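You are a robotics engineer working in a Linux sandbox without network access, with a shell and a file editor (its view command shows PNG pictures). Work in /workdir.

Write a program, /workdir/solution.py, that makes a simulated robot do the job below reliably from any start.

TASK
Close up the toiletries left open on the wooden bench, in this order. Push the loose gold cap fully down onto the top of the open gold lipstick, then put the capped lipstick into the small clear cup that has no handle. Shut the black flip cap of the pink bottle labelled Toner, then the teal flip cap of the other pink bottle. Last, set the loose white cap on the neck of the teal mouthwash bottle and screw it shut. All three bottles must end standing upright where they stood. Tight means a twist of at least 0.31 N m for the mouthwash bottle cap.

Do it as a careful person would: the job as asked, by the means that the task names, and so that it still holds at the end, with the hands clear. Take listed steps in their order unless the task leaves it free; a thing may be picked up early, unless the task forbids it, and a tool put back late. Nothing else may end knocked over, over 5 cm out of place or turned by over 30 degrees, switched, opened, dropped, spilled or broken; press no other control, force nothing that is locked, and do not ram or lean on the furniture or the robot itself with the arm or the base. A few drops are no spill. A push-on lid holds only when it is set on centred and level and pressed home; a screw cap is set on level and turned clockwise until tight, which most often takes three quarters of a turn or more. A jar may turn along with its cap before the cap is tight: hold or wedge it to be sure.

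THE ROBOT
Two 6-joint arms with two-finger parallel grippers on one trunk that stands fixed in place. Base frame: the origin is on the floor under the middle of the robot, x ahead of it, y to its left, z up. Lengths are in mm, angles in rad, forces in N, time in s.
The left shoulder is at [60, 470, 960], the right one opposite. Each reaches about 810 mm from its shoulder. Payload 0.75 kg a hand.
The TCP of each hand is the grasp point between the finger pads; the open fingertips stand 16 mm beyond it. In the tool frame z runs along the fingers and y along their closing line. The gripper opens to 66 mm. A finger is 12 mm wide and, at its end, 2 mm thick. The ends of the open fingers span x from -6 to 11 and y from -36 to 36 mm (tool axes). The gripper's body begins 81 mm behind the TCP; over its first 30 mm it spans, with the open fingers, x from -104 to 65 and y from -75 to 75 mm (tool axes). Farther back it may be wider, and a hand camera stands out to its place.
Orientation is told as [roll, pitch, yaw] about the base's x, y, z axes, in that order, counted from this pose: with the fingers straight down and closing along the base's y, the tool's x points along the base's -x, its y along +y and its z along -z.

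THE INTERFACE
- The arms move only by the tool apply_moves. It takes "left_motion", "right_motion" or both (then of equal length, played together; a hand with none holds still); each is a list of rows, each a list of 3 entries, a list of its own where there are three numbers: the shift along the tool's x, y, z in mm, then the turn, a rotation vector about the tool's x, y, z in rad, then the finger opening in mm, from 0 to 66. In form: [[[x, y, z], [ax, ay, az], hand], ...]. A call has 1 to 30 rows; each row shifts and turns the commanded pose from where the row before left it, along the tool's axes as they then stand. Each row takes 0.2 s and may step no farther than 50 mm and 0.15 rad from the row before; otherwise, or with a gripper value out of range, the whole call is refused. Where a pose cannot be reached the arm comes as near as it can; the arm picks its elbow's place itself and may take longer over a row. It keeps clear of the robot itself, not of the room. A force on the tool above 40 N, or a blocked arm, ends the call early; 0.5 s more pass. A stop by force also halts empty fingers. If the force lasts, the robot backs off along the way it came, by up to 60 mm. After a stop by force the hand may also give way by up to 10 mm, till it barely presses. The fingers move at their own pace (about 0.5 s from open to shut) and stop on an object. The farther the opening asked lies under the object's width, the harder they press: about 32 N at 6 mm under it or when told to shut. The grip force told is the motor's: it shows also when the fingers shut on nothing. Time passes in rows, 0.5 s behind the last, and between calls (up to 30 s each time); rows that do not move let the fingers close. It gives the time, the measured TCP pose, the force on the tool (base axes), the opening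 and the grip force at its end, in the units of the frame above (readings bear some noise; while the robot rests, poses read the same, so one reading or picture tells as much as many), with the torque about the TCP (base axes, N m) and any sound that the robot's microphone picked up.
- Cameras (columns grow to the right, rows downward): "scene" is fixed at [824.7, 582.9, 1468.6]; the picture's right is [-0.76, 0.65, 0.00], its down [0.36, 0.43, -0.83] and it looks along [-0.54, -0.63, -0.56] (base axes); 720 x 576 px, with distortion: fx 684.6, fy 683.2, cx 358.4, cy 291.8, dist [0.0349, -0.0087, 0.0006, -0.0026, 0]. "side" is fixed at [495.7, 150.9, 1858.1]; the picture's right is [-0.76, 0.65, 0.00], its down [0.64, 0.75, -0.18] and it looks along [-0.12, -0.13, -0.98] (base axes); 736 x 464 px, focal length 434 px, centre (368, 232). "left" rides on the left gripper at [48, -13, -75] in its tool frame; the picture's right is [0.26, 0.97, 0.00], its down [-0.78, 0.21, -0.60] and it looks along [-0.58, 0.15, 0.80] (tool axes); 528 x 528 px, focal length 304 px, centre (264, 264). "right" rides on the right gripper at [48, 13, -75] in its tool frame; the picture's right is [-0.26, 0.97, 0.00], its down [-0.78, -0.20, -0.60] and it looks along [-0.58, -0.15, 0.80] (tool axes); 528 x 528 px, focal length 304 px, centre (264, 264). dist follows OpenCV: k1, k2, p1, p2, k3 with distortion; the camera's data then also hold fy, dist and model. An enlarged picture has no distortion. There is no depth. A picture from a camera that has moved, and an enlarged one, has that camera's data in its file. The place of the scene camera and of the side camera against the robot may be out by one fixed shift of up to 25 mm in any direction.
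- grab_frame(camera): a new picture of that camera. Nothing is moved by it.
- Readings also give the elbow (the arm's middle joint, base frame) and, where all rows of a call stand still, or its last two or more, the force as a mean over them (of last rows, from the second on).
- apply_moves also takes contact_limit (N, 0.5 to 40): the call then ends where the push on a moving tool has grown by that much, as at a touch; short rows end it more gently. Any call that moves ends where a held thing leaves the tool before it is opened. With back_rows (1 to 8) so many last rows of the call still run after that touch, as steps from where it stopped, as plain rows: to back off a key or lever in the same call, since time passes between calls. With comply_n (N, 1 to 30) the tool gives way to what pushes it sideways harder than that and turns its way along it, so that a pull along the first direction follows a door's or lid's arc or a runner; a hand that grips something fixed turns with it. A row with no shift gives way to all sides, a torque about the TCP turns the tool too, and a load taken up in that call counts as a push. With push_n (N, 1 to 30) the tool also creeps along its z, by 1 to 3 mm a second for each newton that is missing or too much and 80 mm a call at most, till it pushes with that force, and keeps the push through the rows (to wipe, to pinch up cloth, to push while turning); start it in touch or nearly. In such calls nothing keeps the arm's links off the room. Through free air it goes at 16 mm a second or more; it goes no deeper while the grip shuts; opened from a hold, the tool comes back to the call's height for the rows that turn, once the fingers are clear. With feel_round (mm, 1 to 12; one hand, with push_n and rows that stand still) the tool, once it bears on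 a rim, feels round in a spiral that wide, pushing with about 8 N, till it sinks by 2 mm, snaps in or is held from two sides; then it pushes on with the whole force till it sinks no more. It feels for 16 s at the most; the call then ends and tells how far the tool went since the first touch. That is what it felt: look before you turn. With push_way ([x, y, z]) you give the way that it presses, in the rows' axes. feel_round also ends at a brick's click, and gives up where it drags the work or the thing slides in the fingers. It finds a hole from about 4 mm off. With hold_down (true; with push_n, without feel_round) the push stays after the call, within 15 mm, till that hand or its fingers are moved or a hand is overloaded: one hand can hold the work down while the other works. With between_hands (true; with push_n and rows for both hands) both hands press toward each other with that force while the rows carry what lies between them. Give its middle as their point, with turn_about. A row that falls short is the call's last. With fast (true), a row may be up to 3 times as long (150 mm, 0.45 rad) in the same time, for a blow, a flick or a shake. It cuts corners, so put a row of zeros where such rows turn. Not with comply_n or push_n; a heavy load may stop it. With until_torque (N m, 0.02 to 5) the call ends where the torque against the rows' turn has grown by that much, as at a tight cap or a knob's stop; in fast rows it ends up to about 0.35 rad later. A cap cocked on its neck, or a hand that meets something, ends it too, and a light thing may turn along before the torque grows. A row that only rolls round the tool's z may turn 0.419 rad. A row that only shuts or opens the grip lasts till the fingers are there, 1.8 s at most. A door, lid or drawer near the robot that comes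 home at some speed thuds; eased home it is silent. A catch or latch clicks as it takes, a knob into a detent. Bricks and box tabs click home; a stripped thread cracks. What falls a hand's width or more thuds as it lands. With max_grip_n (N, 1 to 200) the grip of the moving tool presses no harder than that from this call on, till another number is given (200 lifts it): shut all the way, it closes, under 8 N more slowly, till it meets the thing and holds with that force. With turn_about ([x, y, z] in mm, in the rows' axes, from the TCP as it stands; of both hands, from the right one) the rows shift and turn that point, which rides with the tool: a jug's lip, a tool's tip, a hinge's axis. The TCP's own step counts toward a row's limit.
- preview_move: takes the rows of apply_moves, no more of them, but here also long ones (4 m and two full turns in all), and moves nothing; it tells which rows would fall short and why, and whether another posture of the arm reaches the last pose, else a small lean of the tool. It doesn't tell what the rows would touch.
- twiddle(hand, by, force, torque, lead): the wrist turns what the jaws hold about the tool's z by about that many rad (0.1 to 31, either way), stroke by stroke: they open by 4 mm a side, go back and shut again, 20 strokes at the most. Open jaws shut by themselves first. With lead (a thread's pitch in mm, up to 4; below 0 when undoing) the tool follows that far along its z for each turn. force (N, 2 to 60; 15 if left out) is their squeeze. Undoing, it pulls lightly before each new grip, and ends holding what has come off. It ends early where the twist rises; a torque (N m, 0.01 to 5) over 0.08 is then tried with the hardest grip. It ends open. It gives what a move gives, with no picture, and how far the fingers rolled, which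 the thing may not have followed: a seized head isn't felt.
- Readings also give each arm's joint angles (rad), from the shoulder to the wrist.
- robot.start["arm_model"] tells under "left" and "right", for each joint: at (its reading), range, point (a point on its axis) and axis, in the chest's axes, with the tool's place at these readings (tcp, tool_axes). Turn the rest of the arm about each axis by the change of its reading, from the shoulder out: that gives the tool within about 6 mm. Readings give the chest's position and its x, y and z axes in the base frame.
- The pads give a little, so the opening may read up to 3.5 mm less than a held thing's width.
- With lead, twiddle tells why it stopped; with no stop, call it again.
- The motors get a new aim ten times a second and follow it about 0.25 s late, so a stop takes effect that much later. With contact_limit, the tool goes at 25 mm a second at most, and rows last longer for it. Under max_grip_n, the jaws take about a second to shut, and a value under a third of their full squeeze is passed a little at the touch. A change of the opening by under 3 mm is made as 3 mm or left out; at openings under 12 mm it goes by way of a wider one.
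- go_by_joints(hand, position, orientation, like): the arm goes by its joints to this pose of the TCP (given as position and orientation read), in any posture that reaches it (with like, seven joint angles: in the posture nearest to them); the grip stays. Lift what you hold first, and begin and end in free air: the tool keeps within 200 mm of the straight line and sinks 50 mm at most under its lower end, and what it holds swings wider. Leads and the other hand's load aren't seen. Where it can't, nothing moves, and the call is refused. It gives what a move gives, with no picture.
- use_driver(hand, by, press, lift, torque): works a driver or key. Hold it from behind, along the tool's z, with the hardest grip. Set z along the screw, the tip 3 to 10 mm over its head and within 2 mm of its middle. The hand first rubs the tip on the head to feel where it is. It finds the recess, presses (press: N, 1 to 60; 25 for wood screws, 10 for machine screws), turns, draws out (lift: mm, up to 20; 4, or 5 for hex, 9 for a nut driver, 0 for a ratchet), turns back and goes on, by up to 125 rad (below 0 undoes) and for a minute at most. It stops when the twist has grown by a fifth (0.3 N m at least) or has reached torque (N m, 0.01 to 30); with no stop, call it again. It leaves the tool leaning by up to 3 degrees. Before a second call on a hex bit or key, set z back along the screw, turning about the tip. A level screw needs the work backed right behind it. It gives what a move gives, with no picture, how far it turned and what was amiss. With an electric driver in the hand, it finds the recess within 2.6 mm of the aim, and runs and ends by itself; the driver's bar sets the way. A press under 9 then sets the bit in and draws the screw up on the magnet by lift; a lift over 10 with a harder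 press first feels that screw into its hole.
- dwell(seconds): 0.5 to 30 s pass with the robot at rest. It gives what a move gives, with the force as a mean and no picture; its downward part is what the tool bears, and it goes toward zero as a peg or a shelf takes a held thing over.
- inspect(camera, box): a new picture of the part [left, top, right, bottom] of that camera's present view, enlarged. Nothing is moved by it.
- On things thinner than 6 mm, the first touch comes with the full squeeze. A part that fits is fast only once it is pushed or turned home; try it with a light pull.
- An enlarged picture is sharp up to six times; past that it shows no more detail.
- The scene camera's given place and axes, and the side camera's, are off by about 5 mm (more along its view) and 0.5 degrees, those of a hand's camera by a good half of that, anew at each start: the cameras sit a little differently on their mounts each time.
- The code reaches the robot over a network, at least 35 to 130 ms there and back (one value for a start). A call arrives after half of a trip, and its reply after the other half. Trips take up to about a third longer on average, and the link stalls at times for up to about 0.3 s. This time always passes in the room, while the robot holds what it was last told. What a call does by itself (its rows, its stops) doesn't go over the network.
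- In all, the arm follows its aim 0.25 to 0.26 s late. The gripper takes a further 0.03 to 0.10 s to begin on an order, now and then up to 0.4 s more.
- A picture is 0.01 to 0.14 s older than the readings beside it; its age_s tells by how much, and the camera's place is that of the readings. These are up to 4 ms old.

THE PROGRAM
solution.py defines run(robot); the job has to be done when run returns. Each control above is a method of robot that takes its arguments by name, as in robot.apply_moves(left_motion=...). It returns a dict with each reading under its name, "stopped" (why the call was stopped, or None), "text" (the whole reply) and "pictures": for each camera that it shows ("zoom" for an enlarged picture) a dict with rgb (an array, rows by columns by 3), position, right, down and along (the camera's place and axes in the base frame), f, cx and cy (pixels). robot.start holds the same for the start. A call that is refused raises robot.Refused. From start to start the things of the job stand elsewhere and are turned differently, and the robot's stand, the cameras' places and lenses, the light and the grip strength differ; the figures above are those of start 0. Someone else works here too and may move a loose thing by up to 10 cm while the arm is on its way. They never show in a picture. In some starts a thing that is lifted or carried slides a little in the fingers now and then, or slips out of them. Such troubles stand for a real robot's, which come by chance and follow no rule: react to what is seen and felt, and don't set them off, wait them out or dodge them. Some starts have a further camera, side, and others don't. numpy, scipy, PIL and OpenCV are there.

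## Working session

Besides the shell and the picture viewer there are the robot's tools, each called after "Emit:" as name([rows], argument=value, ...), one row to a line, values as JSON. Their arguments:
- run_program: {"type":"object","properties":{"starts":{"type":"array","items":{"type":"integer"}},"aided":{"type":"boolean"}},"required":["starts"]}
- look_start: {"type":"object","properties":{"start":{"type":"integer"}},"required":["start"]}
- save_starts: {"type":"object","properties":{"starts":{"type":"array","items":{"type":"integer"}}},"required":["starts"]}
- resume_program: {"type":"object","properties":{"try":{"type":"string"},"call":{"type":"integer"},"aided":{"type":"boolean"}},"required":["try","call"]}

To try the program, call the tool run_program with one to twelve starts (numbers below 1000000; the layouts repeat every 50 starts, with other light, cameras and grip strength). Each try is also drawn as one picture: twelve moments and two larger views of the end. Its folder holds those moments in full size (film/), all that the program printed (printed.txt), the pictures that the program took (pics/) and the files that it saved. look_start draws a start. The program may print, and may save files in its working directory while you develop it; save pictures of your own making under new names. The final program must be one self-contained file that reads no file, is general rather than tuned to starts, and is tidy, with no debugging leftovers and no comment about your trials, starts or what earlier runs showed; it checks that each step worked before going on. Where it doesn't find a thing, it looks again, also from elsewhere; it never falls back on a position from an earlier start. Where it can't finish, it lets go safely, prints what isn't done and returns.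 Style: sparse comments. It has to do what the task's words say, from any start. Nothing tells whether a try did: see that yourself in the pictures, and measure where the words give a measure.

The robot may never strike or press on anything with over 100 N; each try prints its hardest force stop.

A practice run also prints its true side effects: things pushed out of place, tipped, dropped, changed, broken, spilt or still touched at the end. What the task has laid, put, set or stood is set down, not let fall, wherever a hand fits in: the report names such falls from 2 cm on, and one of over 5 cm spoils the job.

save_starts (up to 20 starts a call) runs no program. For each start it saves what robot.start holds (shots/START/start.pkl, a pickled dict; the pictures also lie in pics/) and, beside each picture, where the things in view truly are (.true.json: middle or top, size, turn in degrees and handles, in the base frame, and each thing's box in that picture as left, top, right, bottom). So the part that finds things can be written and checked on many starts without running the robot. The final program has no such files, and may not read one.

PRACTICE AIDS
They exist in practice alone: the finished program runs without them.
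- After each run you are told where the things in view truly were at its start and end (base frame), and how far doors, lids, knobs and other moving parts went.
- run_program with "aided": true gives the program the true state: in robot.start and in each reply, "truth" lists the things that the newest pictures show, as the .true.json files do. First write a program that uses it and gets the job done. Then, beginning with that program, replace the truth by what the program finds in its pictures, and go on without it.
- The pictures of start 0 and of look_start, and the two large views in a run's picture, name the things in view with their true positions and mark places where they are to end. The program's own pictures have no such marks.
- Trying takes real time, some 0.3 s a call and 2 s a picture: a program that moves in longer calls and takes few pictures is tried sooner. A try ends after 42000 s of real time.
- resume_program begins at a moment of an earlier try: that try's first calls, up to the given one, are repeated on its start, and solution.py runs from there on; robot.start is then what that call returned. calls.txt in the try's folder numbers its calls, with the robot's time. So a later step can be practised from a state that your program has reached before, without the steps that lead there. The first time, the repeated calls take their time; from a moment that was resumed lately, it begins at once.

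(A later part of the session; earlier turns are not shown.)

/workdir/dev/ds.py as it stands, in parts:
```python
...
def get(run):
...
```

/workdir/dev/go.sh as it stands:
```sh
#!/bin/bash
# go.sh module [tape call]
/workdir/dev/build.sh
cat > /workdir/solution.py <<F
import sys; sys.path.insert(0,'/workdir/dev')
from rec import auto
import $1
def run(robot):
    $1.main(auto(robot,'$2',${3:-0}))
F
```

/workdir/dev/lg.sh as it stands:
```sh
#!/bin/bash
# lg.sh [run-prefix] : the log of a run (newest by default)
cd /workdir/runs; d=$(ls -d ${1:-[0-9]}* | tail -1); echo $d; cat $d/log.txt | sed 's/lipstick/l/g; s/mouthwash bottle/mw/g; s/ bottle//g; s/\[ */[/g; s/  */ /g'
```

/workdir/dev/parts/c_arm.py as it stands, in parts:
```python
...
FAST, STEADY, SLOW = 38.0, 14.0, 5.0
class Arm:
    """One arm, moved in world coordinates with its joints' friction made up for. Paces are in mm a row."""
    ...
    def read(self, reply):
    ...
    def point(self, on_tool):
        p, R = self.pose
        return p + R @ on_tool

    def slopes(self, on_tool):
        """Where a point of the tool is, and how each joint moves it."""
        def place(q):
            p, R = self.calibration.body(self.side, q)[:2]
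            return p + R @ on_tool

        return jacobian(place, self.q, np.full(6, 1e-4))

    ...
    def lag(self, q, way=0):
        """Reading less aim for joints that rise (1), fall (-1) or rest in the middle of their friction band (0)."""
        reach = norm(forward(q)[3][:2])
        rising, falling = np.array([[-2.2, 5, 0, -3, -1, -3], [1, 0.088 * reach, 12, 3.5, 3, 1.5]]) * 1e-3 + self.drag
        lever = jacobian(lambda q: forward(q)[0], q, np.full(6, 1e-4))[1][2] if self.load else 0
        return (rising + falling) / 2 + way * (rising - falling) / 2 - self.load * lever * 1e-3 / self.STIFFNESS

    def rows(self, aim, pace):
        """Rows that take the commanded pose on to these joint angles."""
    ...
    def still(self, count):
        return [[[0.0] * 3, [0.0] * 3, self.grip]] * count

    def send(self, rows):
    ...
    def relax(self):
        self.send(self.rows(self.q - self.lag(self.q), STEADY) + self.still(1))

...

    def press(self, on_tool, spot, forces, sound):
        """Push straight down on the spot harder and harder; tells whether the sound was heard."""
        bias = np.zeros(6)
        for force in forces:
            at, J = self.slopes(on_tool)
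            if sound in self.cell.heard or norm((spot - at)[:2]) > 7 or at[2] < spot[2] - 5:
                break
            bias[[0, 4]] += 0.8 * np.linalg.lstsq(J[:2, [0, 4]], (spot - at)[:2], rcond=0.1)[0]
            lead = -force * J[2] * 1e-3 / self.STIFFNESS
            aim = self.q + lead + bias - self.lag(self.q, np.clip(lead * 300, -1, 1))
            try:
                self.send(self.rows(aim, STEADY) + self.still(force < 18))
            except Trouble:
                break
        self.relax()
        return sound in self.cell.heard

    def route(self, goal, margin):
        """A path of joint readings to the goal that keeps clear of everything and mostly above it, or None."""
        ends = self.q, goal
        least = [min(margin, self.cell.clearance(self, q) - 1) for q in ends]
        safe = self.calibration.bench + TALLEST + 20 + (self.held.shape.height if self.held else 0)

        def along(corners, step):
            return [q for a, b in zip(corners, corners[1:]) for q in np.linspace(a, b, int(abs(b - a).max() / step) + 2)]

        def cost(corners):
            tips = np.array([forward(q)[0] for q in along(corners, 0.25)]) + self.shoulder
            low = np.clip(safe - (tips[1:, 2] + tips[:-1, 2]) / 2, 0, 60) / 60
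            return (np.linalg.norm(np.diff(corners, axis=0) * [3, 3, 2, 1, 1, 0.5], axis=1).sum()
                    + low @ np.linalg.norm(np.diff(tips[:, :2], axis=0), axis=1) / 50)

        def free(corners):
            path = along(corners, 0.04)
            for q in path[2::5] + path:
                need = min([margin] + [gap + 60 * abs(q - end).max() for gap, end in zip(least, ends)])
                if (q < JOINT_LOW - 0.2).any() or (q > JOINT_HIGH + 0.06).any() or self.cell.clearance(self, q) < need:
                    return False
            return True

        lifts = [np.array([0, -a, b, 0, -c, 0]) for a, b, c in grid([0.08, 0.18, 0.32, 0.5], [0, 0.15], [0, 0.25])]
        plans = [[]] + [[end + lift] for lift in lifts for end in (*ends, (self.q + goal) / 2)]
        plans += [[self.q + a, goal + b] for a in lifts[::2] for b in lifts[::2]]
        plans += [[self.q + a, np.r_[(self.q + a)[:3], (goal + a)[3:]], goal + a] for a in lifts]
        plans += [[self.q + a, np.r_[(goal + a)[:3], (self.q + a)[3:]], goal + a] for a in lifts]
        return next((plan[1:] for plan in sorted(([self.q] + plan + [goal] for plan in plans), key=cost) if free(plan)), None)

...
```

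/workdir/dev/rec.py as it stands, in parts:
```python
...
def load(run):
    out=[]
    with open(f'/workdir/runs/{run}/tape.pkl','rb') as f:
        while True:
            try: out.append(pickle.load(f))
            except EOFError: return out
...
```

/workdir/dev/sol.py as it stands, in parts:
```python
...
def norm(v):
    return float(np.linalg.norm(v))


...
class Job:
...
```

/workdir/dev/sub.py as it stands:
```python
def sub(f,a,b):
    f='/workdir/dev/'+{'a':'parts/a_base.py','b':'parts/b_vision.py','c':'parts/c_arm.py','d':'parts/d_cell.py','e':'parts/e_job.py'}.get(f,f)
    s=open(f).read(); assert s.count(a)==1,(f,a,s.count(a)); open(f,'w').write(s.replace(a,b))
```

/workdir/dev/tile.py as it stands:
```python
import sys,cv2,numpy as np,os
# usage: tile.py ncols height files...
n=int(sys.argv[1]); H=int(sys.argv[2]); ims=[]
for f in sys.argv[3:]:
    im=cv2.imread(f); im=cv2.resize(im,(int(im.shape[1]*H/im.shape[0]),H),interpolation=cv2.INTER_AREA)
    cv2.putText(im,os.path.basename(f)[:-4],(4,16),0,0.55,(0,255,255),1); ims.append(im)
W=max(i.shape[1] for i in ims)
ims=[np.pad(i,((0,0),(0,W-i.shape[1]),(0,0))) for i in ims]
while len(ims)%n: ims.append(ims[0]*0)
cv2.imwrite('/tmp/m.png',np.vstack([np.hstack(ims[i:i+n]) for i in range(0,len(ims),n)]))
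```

```bash
cd /workdir/dev; cat > /tmp/t.py <<'E'
import sys; sys.path.insert(0,'/workdir/dev')
from ds import *
import rec
T=rec.load('024_start14')
for n in range(200,208):
    nm,kw,r=T[n]
    print(n,nm,{k:len(v) if isinstance(v,list) else v for k,v in kw.items()},r.get('left_joint angles'),r.get('left_position'),r.get('left_orientation'))
    if nm=='apply_moves' and n in (202,207): print(r['text'][:700])
E
python /tmp/t.py; sed -n '/^def inverse/,/^def loft/p' parts/a_base.py | head -5; grep -n 'JOINT_' parts/*.py; python -c "
import pickle;s=pickle.load(open('/workdir/shots/0/start.pkl','rb'));print(s['arm_model']['left']['range'])"
```

```text
200 apply_moves {'right_motion': 16} [-0.009, -0.483, 0.0, 1.74, 0.005, 1.625, 0.073] [309.8, 471.1, 1153.0] [-0.024, -0.26, 0.084]
201 apply_moves {'left_motion': 2} [-0.009, -0.483, 0.0, 1.74, 0.005, 1.621, 0.073] [310.3, 471.1, 1153.0] [-0.024, -0.261, 0.084]
202 apply_moves {'left_motion': 26} [0.82, 0.199, 0.0, 1.669, 0.086, 0.01, 0.002] [465.5, 34.5, 1094.1] [-0.269, -1.253, -0.54]
time_s: 373.7
left_position: [465.5, 34.5, 1094.1]
left_orientation: [-0.269, -1.253, -0.54]
left_contact_force: [-9.1, 8.4, 0.1]
left_moment: [0.27, 0.32, -0.05]
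left_opening: 65.6
left_grip_force: 0.0
left_joint angles: [0.82, 0.199, 0.0, 1.669, 0.086, 0.01, 0.002]
left_elbow: [140.0, 383.9, 1242.0]
left hand out of reach, approached as far as the arm can: row 16 (row 16: the arm can't take that pose from this posture; short by 28.0 mm and 0.07 rad)
right_position: [302.3, -467.4, 1149.9]
right_orientation: [0.04, -0.209, -0.033]
right_contact_force: [2.9, 0.3, 1.4]
right_moment: [-0.07, 0.19, -0.06]
right_opening: 45.4
right_grip_force: 0.0
right_joint angles: [-0.019, -0.478, 0.0, 1.74, 
203 grab_frame {'camera': 'left'} None None None
204 inspect {'camera': 'left', 'box': 4} None None None
205 apply_moves {'left_motion': 16} [0.59, 0.099, 0.0, 1.328, 0.028, 0.567, 0.045] [530.5, 151.1, 1212.7] [-0.168, -1.14, -0.422]
206 apply_moves {'left_motion': 2} [0.59, 0.099, 0.0, 1.328, 0.028, 0.569, 0.047] [530.3, 151.4, 1213.3] [-0.169, -1.14, -0.421]
207 apply_moves {'left_motion': 21} [0.382, 0.415, 0.0, 0.283, 0.017, 1.356, 0.033] [564.4, 263.6, 1347.5] [-0.089, -1.085, -0.302]
time_s: 380.6
left_position: [564.4, 263.6, 1347.5]
left_orientation: [-0.089, -1.085, -0.302]
left_contact_force: [-10.8, 4.8, -10.3]
left_moment: [-0.17, -0.32, -0.11]
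left_opening: 65.6
left_grip_force: 0.0
left_joint angles: [0.382, 0.415, 0.0, 0.283, 0.017, 1.356, 0.033]
left_elbow: [223.0, 405.0, 1210.1]
left hand out of reach, approached as far as the arm can: row 6 (row 6: the arm is stretched; short by 21.0 mm and 0.035 rad)
right_position: [302.2, -467.4, 1150.1]
right_orientation: [0.04, -0.211, -0.033]
right_contact_force: [2.1, 0.9, 2.0]
right_moment: [-0.01, 0.11, -0.04]
right_opening: 45.4
right_grip_force: 0.0
right_joint angles: [-0.019, -0.478, 0.0, 1.74, 0.037, 1.67, 0.016
def inverse(p, R, near):
    wrist = p - R[:, 2] * HAND
    d = norm(wrist)
    if not 100 < d < UPPER_ARM + FOREARM - 0.1:
        return None
parts/a_base.py:82:JOINT_LOW = np.array([-2.0, -1.0, 0.52, -2.8, -1.7, -2.8])
parts/a_base.py:83:JOINT_HIGH = np.array([2.0, 1.15, 2.8, 2.8, 2.12, 2.8])
parts/c_arm.py:54:        return q if q is not None and (q > JOINT_LOW).all() and (q < JOINT_HIGH).all() else None
parts/c_arm.py:227:                if (q < JOINT_LOW - 0.2).any() or (q > JOINT_HIGH + 0.06).any() or self.cell.clearance(self, q) < need:
[[-3.05433, 3.05433], [-1.81514, 1.22173], [0.0, 0.0], [0.03491, 3.10669], [-3.05433, 3.05433], [-1.8326, 2.19911], [-3.05433, 3.05433]]
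```

```bash
cd /workdir/dev; ./lg.sh 024_start15 | cut -c1-200 | grep 'locate toner\|plan_swipe'; ./lg.sh 024_start15 | awk '/grasp mw cap/{p=1} /cap_mouthwash DONE/{exit} p' | grep 'dip\|locate' | cut -c1-200;  ./lg.sh 024_start16 | awk '/grasp mw cap/{p=1} /cap_mouthwash DONE/{exit} p' | grep 'dip\|locate' | cut -c1-200; python tile.py 3 420 $(grep 'locate toner' ../runs/024_start15/log.txt | sed 's/^\[\([0-9]*\).*/\1/' | xargs printf '../runs/024_start15/L%03d.jpg ')
```

```text
[101 209] plan_swipe right [4.8 7.4 -4.7] 
[105 215] locate toner [592.8 -17.9] moved [-0.1 1.3] err [2.8 2.1 0.4] fit 0.88 seen True 
[117 240] locate toner [592.8 -17.9] moved [0. 0.] err [2.8 2.1 0.4] fit 0.75 seen True 
[129 259] locate toner [592.8 -17.9] moved [0. 0.] err [2.8 2.1 0.4] fit 0.30 seen True 
[130 265] plan_swipe right [3.2 1.4 -9.4] 
[178 350] locate mw [565.1 -171.6] moved [-0.1 0.7] err [2.1 1.4 0.4] fit 0.77 seen True | held at [7.5 -0.1 20.3] lean -26.7 side 0.2 err [2.6 1.3 0. ] 
[181 354] locate mw [565.2 -171.4] moved [0.1 0.1] err [2.2 1.6 0.4] fit 0.79 seen True | held at [7.6 -0.2 20.2] lean -26.6 side 0.5 err [2.1 1.8 0.5] 
[191 374] dip 14.3 at [565.8 -171.9 167.7] T: mw b cap [563 -173 1026] t1
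[196 379] locate mw [565.1 -171.5] moved [-0.2 -0.1] err [2.1 1.5 0.4] fit 0.78 seen True | held at [7.6 -0.1 20.2] lean -26.6 side 0.3 err [2.2 1.7 -0.4] 
[206 399] dip 11.6 at [565.6 -171.3 167.7] T: mw b cap [563 -173 1026] t1
[211 405] locate mw [565.1 -171.6] moved [0.1 -0.1] err [2.1 1.4 0.4] fit 0.79 seen True | held at [7.7 -0.2 20. ] lean -26.6 side 0.4 err [2. 1.3 0.5] 
[223 428] dip 12.7 at [565.2 -172.7 167.7] T: mw b cap [563 -174 1026] t1
[229 436] locate mw [565.2 -171.4] moved [0. 0.2] err [2.2 1.6 0.4] fit 0.78 seen True | held at [7.6 -0.1 20.1] lean -26.5 side 0.2 err [2. 1.8 -0. ] 
[233 446] dip 12.8 at [565.3 -171.9 167.8] T: mw b cap [563 -173 1026] t1
[237 450] locate mw [565.2 -171.4] moved [0. -0.] err [2.2 1.6 0.4] fit 0.78 seen True | held at [7.5 -0.1 20.2] lean -26.3 side 0.3 err [2.5 1.1 0.6] 
[249 474] dip 14.6 at [567.5 -170.8 167.4] T: mw b cap [565 -172 1026] t1
[253 477] locate mw [565.2 -171.4] moved [0. 0.] err [2.2 1.6 0.4] fit 0.80 seen True | held at [7.6 -0.1 20.1] lean -26.3 side 0.3 err [2.6 1.5 0. ] 
[257 488] dip 12.7 at [565.7 -171.2 158.3] T: mw b cap [564 -172 1017] t1
[265 496] locate mw cap [563. -172.5] moved [-2.4 -0.8] err [2. 1.5 0.9] fit 0.84 seen True 
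[181 343] locate mw [446.5 -101. ] moved [-0.1 -1. ] err [6.5 -4. 3.1] fit 0.82 seen True | held at [6.8 -0.2 22. ] lean -24.4 side 0.6 err [7.5 -2.9 1.1] 
[186 351] locate mw [446.3 -101.2] moved [-0.2 -0.2] err [6.3 -4.2 3.1] fit 0.78 seen True | held at [6.8 -0.2 22. ] lean -24.4 side 0.8 err [7.5 -3.7 1.5] 
[188 357] dip 14.4 at [447.3 -101.2 167.8] T: mw b cap [440 -98 1026] t1
[195 366] locate mw [446.3 -101.2] moved [-0. 0.] err [6.3 -4.2 3.1] fit 0.78 seen True | held at [6.8 -0.3 21.9] lean -24.4 side 0.8 err [7.5 -3.8 1.2] 
[197 373] dip 14.6 at [446.3 -100.6 167.6] T: mw b cap [439 -97 1026] t1
[203 380] locate mw [446.2 -101.2] moved [-0. -0.] err [6.2 -4.2 3.1] fit 0.78 seen True | held at [6.8 -0.2 21.9] lean -24.5 side 0.9 err [7.5 -3.3 1.2] 
[215 403] dip 10.2 at [446.7 -100.7 164.5] T: mw b cap [440 -97 1023] t1
[223 411] locate mw cap [443.4 -101.3] moved [-2.3 0.9] err [7.4 -3.3 1.9] fit 0.86 seen True 
```

View /tmp/m.png

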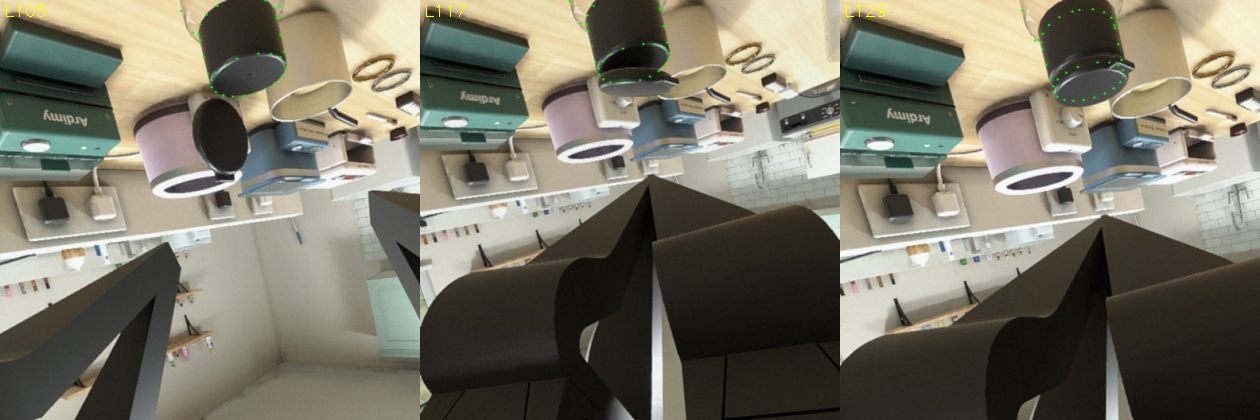

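```bash
cd /workdir/dev; cp parts/c_arm.py /tmp/c_old.py; python - <<'E'
from sub import sub
s=open('parts/c_arm.py').read(); i=s.index('    def press('); j=s.index('    def route(')
new='''    def press(self, on_tool, spot, forces, sound):
        """Push straight down on the spot harder and harder; tells whether the sound was heard."""
        start, height, bias = self.q, self.point(on_tool)[2], np.zeros(6)
        for force in forces:
            at, J = self.slopes(on_tool)
            if sound in self.cell.heard or norm((spot - at)[:2]) > 10 or at[2] < spot[2] - 5:
                break
            bias[[0, 3, 4]] += 0.6 * np.linalg.lstsq(J[:2, [0, 3, 4]], (spot - at)[:2], rcond=0.1)[0]
            bias[1] += (at[2] - height - J[2] @ bias) / J[2, 1]
            lead = -force * J[2] * 1e-3 / self.STIFFNESS
            try:
                self.send(self.rows(start + bias + lead - self.lag(start, np.clip(lead * 300, -1, 1)), STEADY)
                          + self.still(force < 18))
            except Trouble:
                break
        self.relax()
        return sound in self.cell.heard

'''
open('/tmp/press_new.txt','w').write(new)
open('/tmp/press_old.txt','w').write(s[i:j])
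E
cat > pt.py <<'E'
"""press test: new press after the resume point, stop after the second lid"""
import tr,sol,textwrap,sys
from sol import *
def main(rb):
    ns=dict(vars(sol)); exec(textwrap.dedent(open('/tmp/press_new.txt').read()),ns); new,old=ns['press'],Arm.press
    Arm.press=lambda arm,*a:(new if rb.n>=rb.upto else old)(arm,*a)
    def stop(j): raise SystemExit
    Job.cap_mouthwash=stop
    try: tr.main(rb)
    except SystemExit: pass
E
./go.sh pt 024_start11 122
```

```text
(no output)
```

Emit:
resume_program(try="024_start11", call=122, aided=true)

```text
start 11: the program ran to its end; ended at 356 s after 47 calls; force stops 1, the hardest at 40 N; side effects: none; picture: runs/025_start11/film.png
truly, at the start (base frame, mm): lipstick middle [361.0, 4.0, 884.0], turned -48.0 degrees; rinsing cup middle [390.0, 279.0, 898.0], turned 91.0 degrees; toner bottle lid middle [563.0, -20.0, 1009.0], turned to 100.0 degrees (shut 0.0, open 150.0); cleanser bottle lid middle [496.0, -250.0, 1016.0], turned to 100.0 degrees (shut 0.0, open 150.0); mouthwash bottle middle [440.0, 4.0, 934.0], turned -75.0 degrees; mouthwash bottle cap middle [380.0, -240.0, 858.0], turned 90.0 degrees; lipstick cap middle [420.0, 170.0, 873.0], turned 90.0 degrees; cleanser bottle middle [520.0, -250.0, 924.0], turned 90.0 degrees; toner bottle middle [540.0, -20.0, 921.0], turned -90.0 degrees; bath thermometer power button middle [585.0, 122.0, 865.0], slid to -0.0 (shut 0.0, open 2.0); nail buffer middle [610.0, -160.0, 861.0], turned 82.0 degrees; bath thermometer middle [585.0, 40.0, 857.0], turned -90.0 degrees; blusher brush middle [600.0, -390.0, 863.0], turned 95.0 degrees
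truly, at the end (base frame, mm): lipstick middle [397.0, 277.0, 889.0], turned -43.0 degrees; rinsing cup middle [390.0, 279.0, 898.0], turned 91.0 degrees; toner bottle lid middle [539.0, -20.0, 995.0], turned to -0.0 degrees (shut 0.0, open 150.0); cleanser bottle lid middle [520.0, -250.0, 1002.0], turned to -0.0 degrees (shut 0.0, open 150.0); mouthwash bottle middle [440.0, 4.0, 934.0], turned -75.0 degrees; cleanser bottle middle [520.0, -250.0, 925.0], turned 90.0 degrees; mouthwash bottle cap middle [380.0, -240.0, 858.0], turned 90.0 degrees; nail buffer middle [610.0, -160.0, 861.0], turned 82.0 degrees; blusher brush middle [600.0, -390.0, 863.0], turned 95.0 degrees; toner bottle middle [540.0, -20.0, 921.0], turned -90.0 degrees; foundation brush middle [660.0, -390.0, 860.0], turned 95.0 degrees; lipstick cap middle [397.0, 277.0, 906.0], turned 89.0 degrees; comb middle [690.0, -180.0, 852.0], turned 93.0 degrees; steriliser box start button middle [785.0, -240.0, 892.0], slid to -0.0 (shut 0.0, open 2.0); brush washer power button middle [786.0, -415.0, 890.0], slid to -0.0 (shut 0.0, open 2.0); steriliser box lid middle [854.0, -200.0, 917.0], turned to -0.0 degrees (shut 0.0, open 105.0)
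truly, parts that move: toner bottle lid turns from 0 (shut) to 150 (open) degrees: 100 at the start, -0 to 100 on the way, -0 at the end; cleanser bottle lid turns from 0 (shut) to 150 (open) degrees: 100 at the start, -0 to 100 on the way, -0 at the end; bath thermometer power button slides from 0 (shut) to 2 (open) mm: -0 at the start, -0 to -0 on the way, -0 at the end; wax heater dial turns from 0 (shut) to 140 (open) degrees: 0 at the start, 0 to 0 on the way, 0 at the end; label printer print button slides from 0 (shut) to 2 (open) mm: -0 at the start, -0 to -0 on the way, -0 at the end; steriliser box start button slides from 0 (shut) to 2 (open) mm: -0 at the start, -0 to -0 on the way, -0 at the end; brush washer power button slides from 0 (shut) to 2 (open) mm: -0 at the start, -0 to -0 on the way, -0 at the end; steriliser box lid turns from 0 (shut) to 105 (open) degrees: -0 at the start, -0 to -0 on the way, -0 at the end
gold [0.8 0.9 1.  1. ]
   [164] stopped: stopped in row 1 (right hand): the force on the tool passed its limit at 40 N (the readings are from after the stop); the commanded pose is now the measured one
```

```bash
cd /workdir/dev; ./lg.sh | cut -c1-150 | awk '/plan_swipe/{p=1} p' | grep 'press\|HEARD\|STOP\|TROU\|Error'
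```

```text
[122 250] press 3 [1. -0.7 4. ] F [13.4 9.8 4.8] op 0.0 [] 
[123 281] press 5 [-1.6 -1.7 2.9] F [-6.3 -4. 5.8] op 0.0 [] T: toner b lid [536 -20 997] a5.1; toner b [538 -20 921] t1
[124 282] press 7 [-1.7 -3.3 2.9] F [14.1 7.7 16.1] op 0.0 [] 
[125 283] press 9 [-1.6 -4.6 2.6] F [13. 8.1 16.6] op 0.0 [] 
[126 284] press 11 [-2. -1.2 2.4] F [1.9 1. 15.7] op 0.0 [] 
[127 285] press 13 [-1.8 -1.3 2.3] F [4.6 0.9 20.9] op 0.0 [] 
[128 286] HEARD click
[128 286] press 15 [-2.1 0.1 0.6] F [4.5 2.5 21.6] op 0.0 ['click'] T: toner b lid [539 -20 995] a0.3; toner b [540 -20 921]
[129 288] press -> True [-2.5 0.1 1.3] 
[155 339] press 3 [0.3 -0.2 2.7] F [1.6 0. 6.6] op 0.0 [] 
[156 340] press 5 [-0.2 -0.2 2.5] F [-7.1 -3.8 5.7] op 0.0 [] 
[157 341] press 7 [0.1 -0.4 2.1] F [15.4 7.2 21.2] op 0.0 [] T: cleanser b lid [520 -250 1004] a4.6
[158 342] press 9 [-1.4 -0.5 2.2] F [-2.6 -2. 11.3] op 0.0 [] 
[159 343] press 11 [-0.8 -0.6 1.9] F [0.9 -0.7 14.2] op 0.0 [] 
[160 344] press 13 [-1.7 -0.6 2.1] F [-12.4 -7. 8.8] op 0.0 [] 
[161 345] press 15 [-0.8 -0.5 1.9] F [5.5 2.7 22.3] op 0.0 [] 
[162 346] press 17 [-0.4 -0.4 1.3] F [2.1 -0.9 20.2] op 0.0 [] 
[163 347] press 20 [-0.8 -0.4 0.9] F [-0.9 -0.7 20.6] op 0.0 [] T: cleanser b lid [519 -250 1003] a2.3
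[164 349] HEARD click
[164 349] STOPPED stopped in row 1 (right hand): the force on the tool passed its limit at 40 N (the readings are from after the stop); the commanded 
[165 350] press -> True [-0.1 0.1 1.2] T: cleanser b lid [520 -250 1002] a-0.0
```

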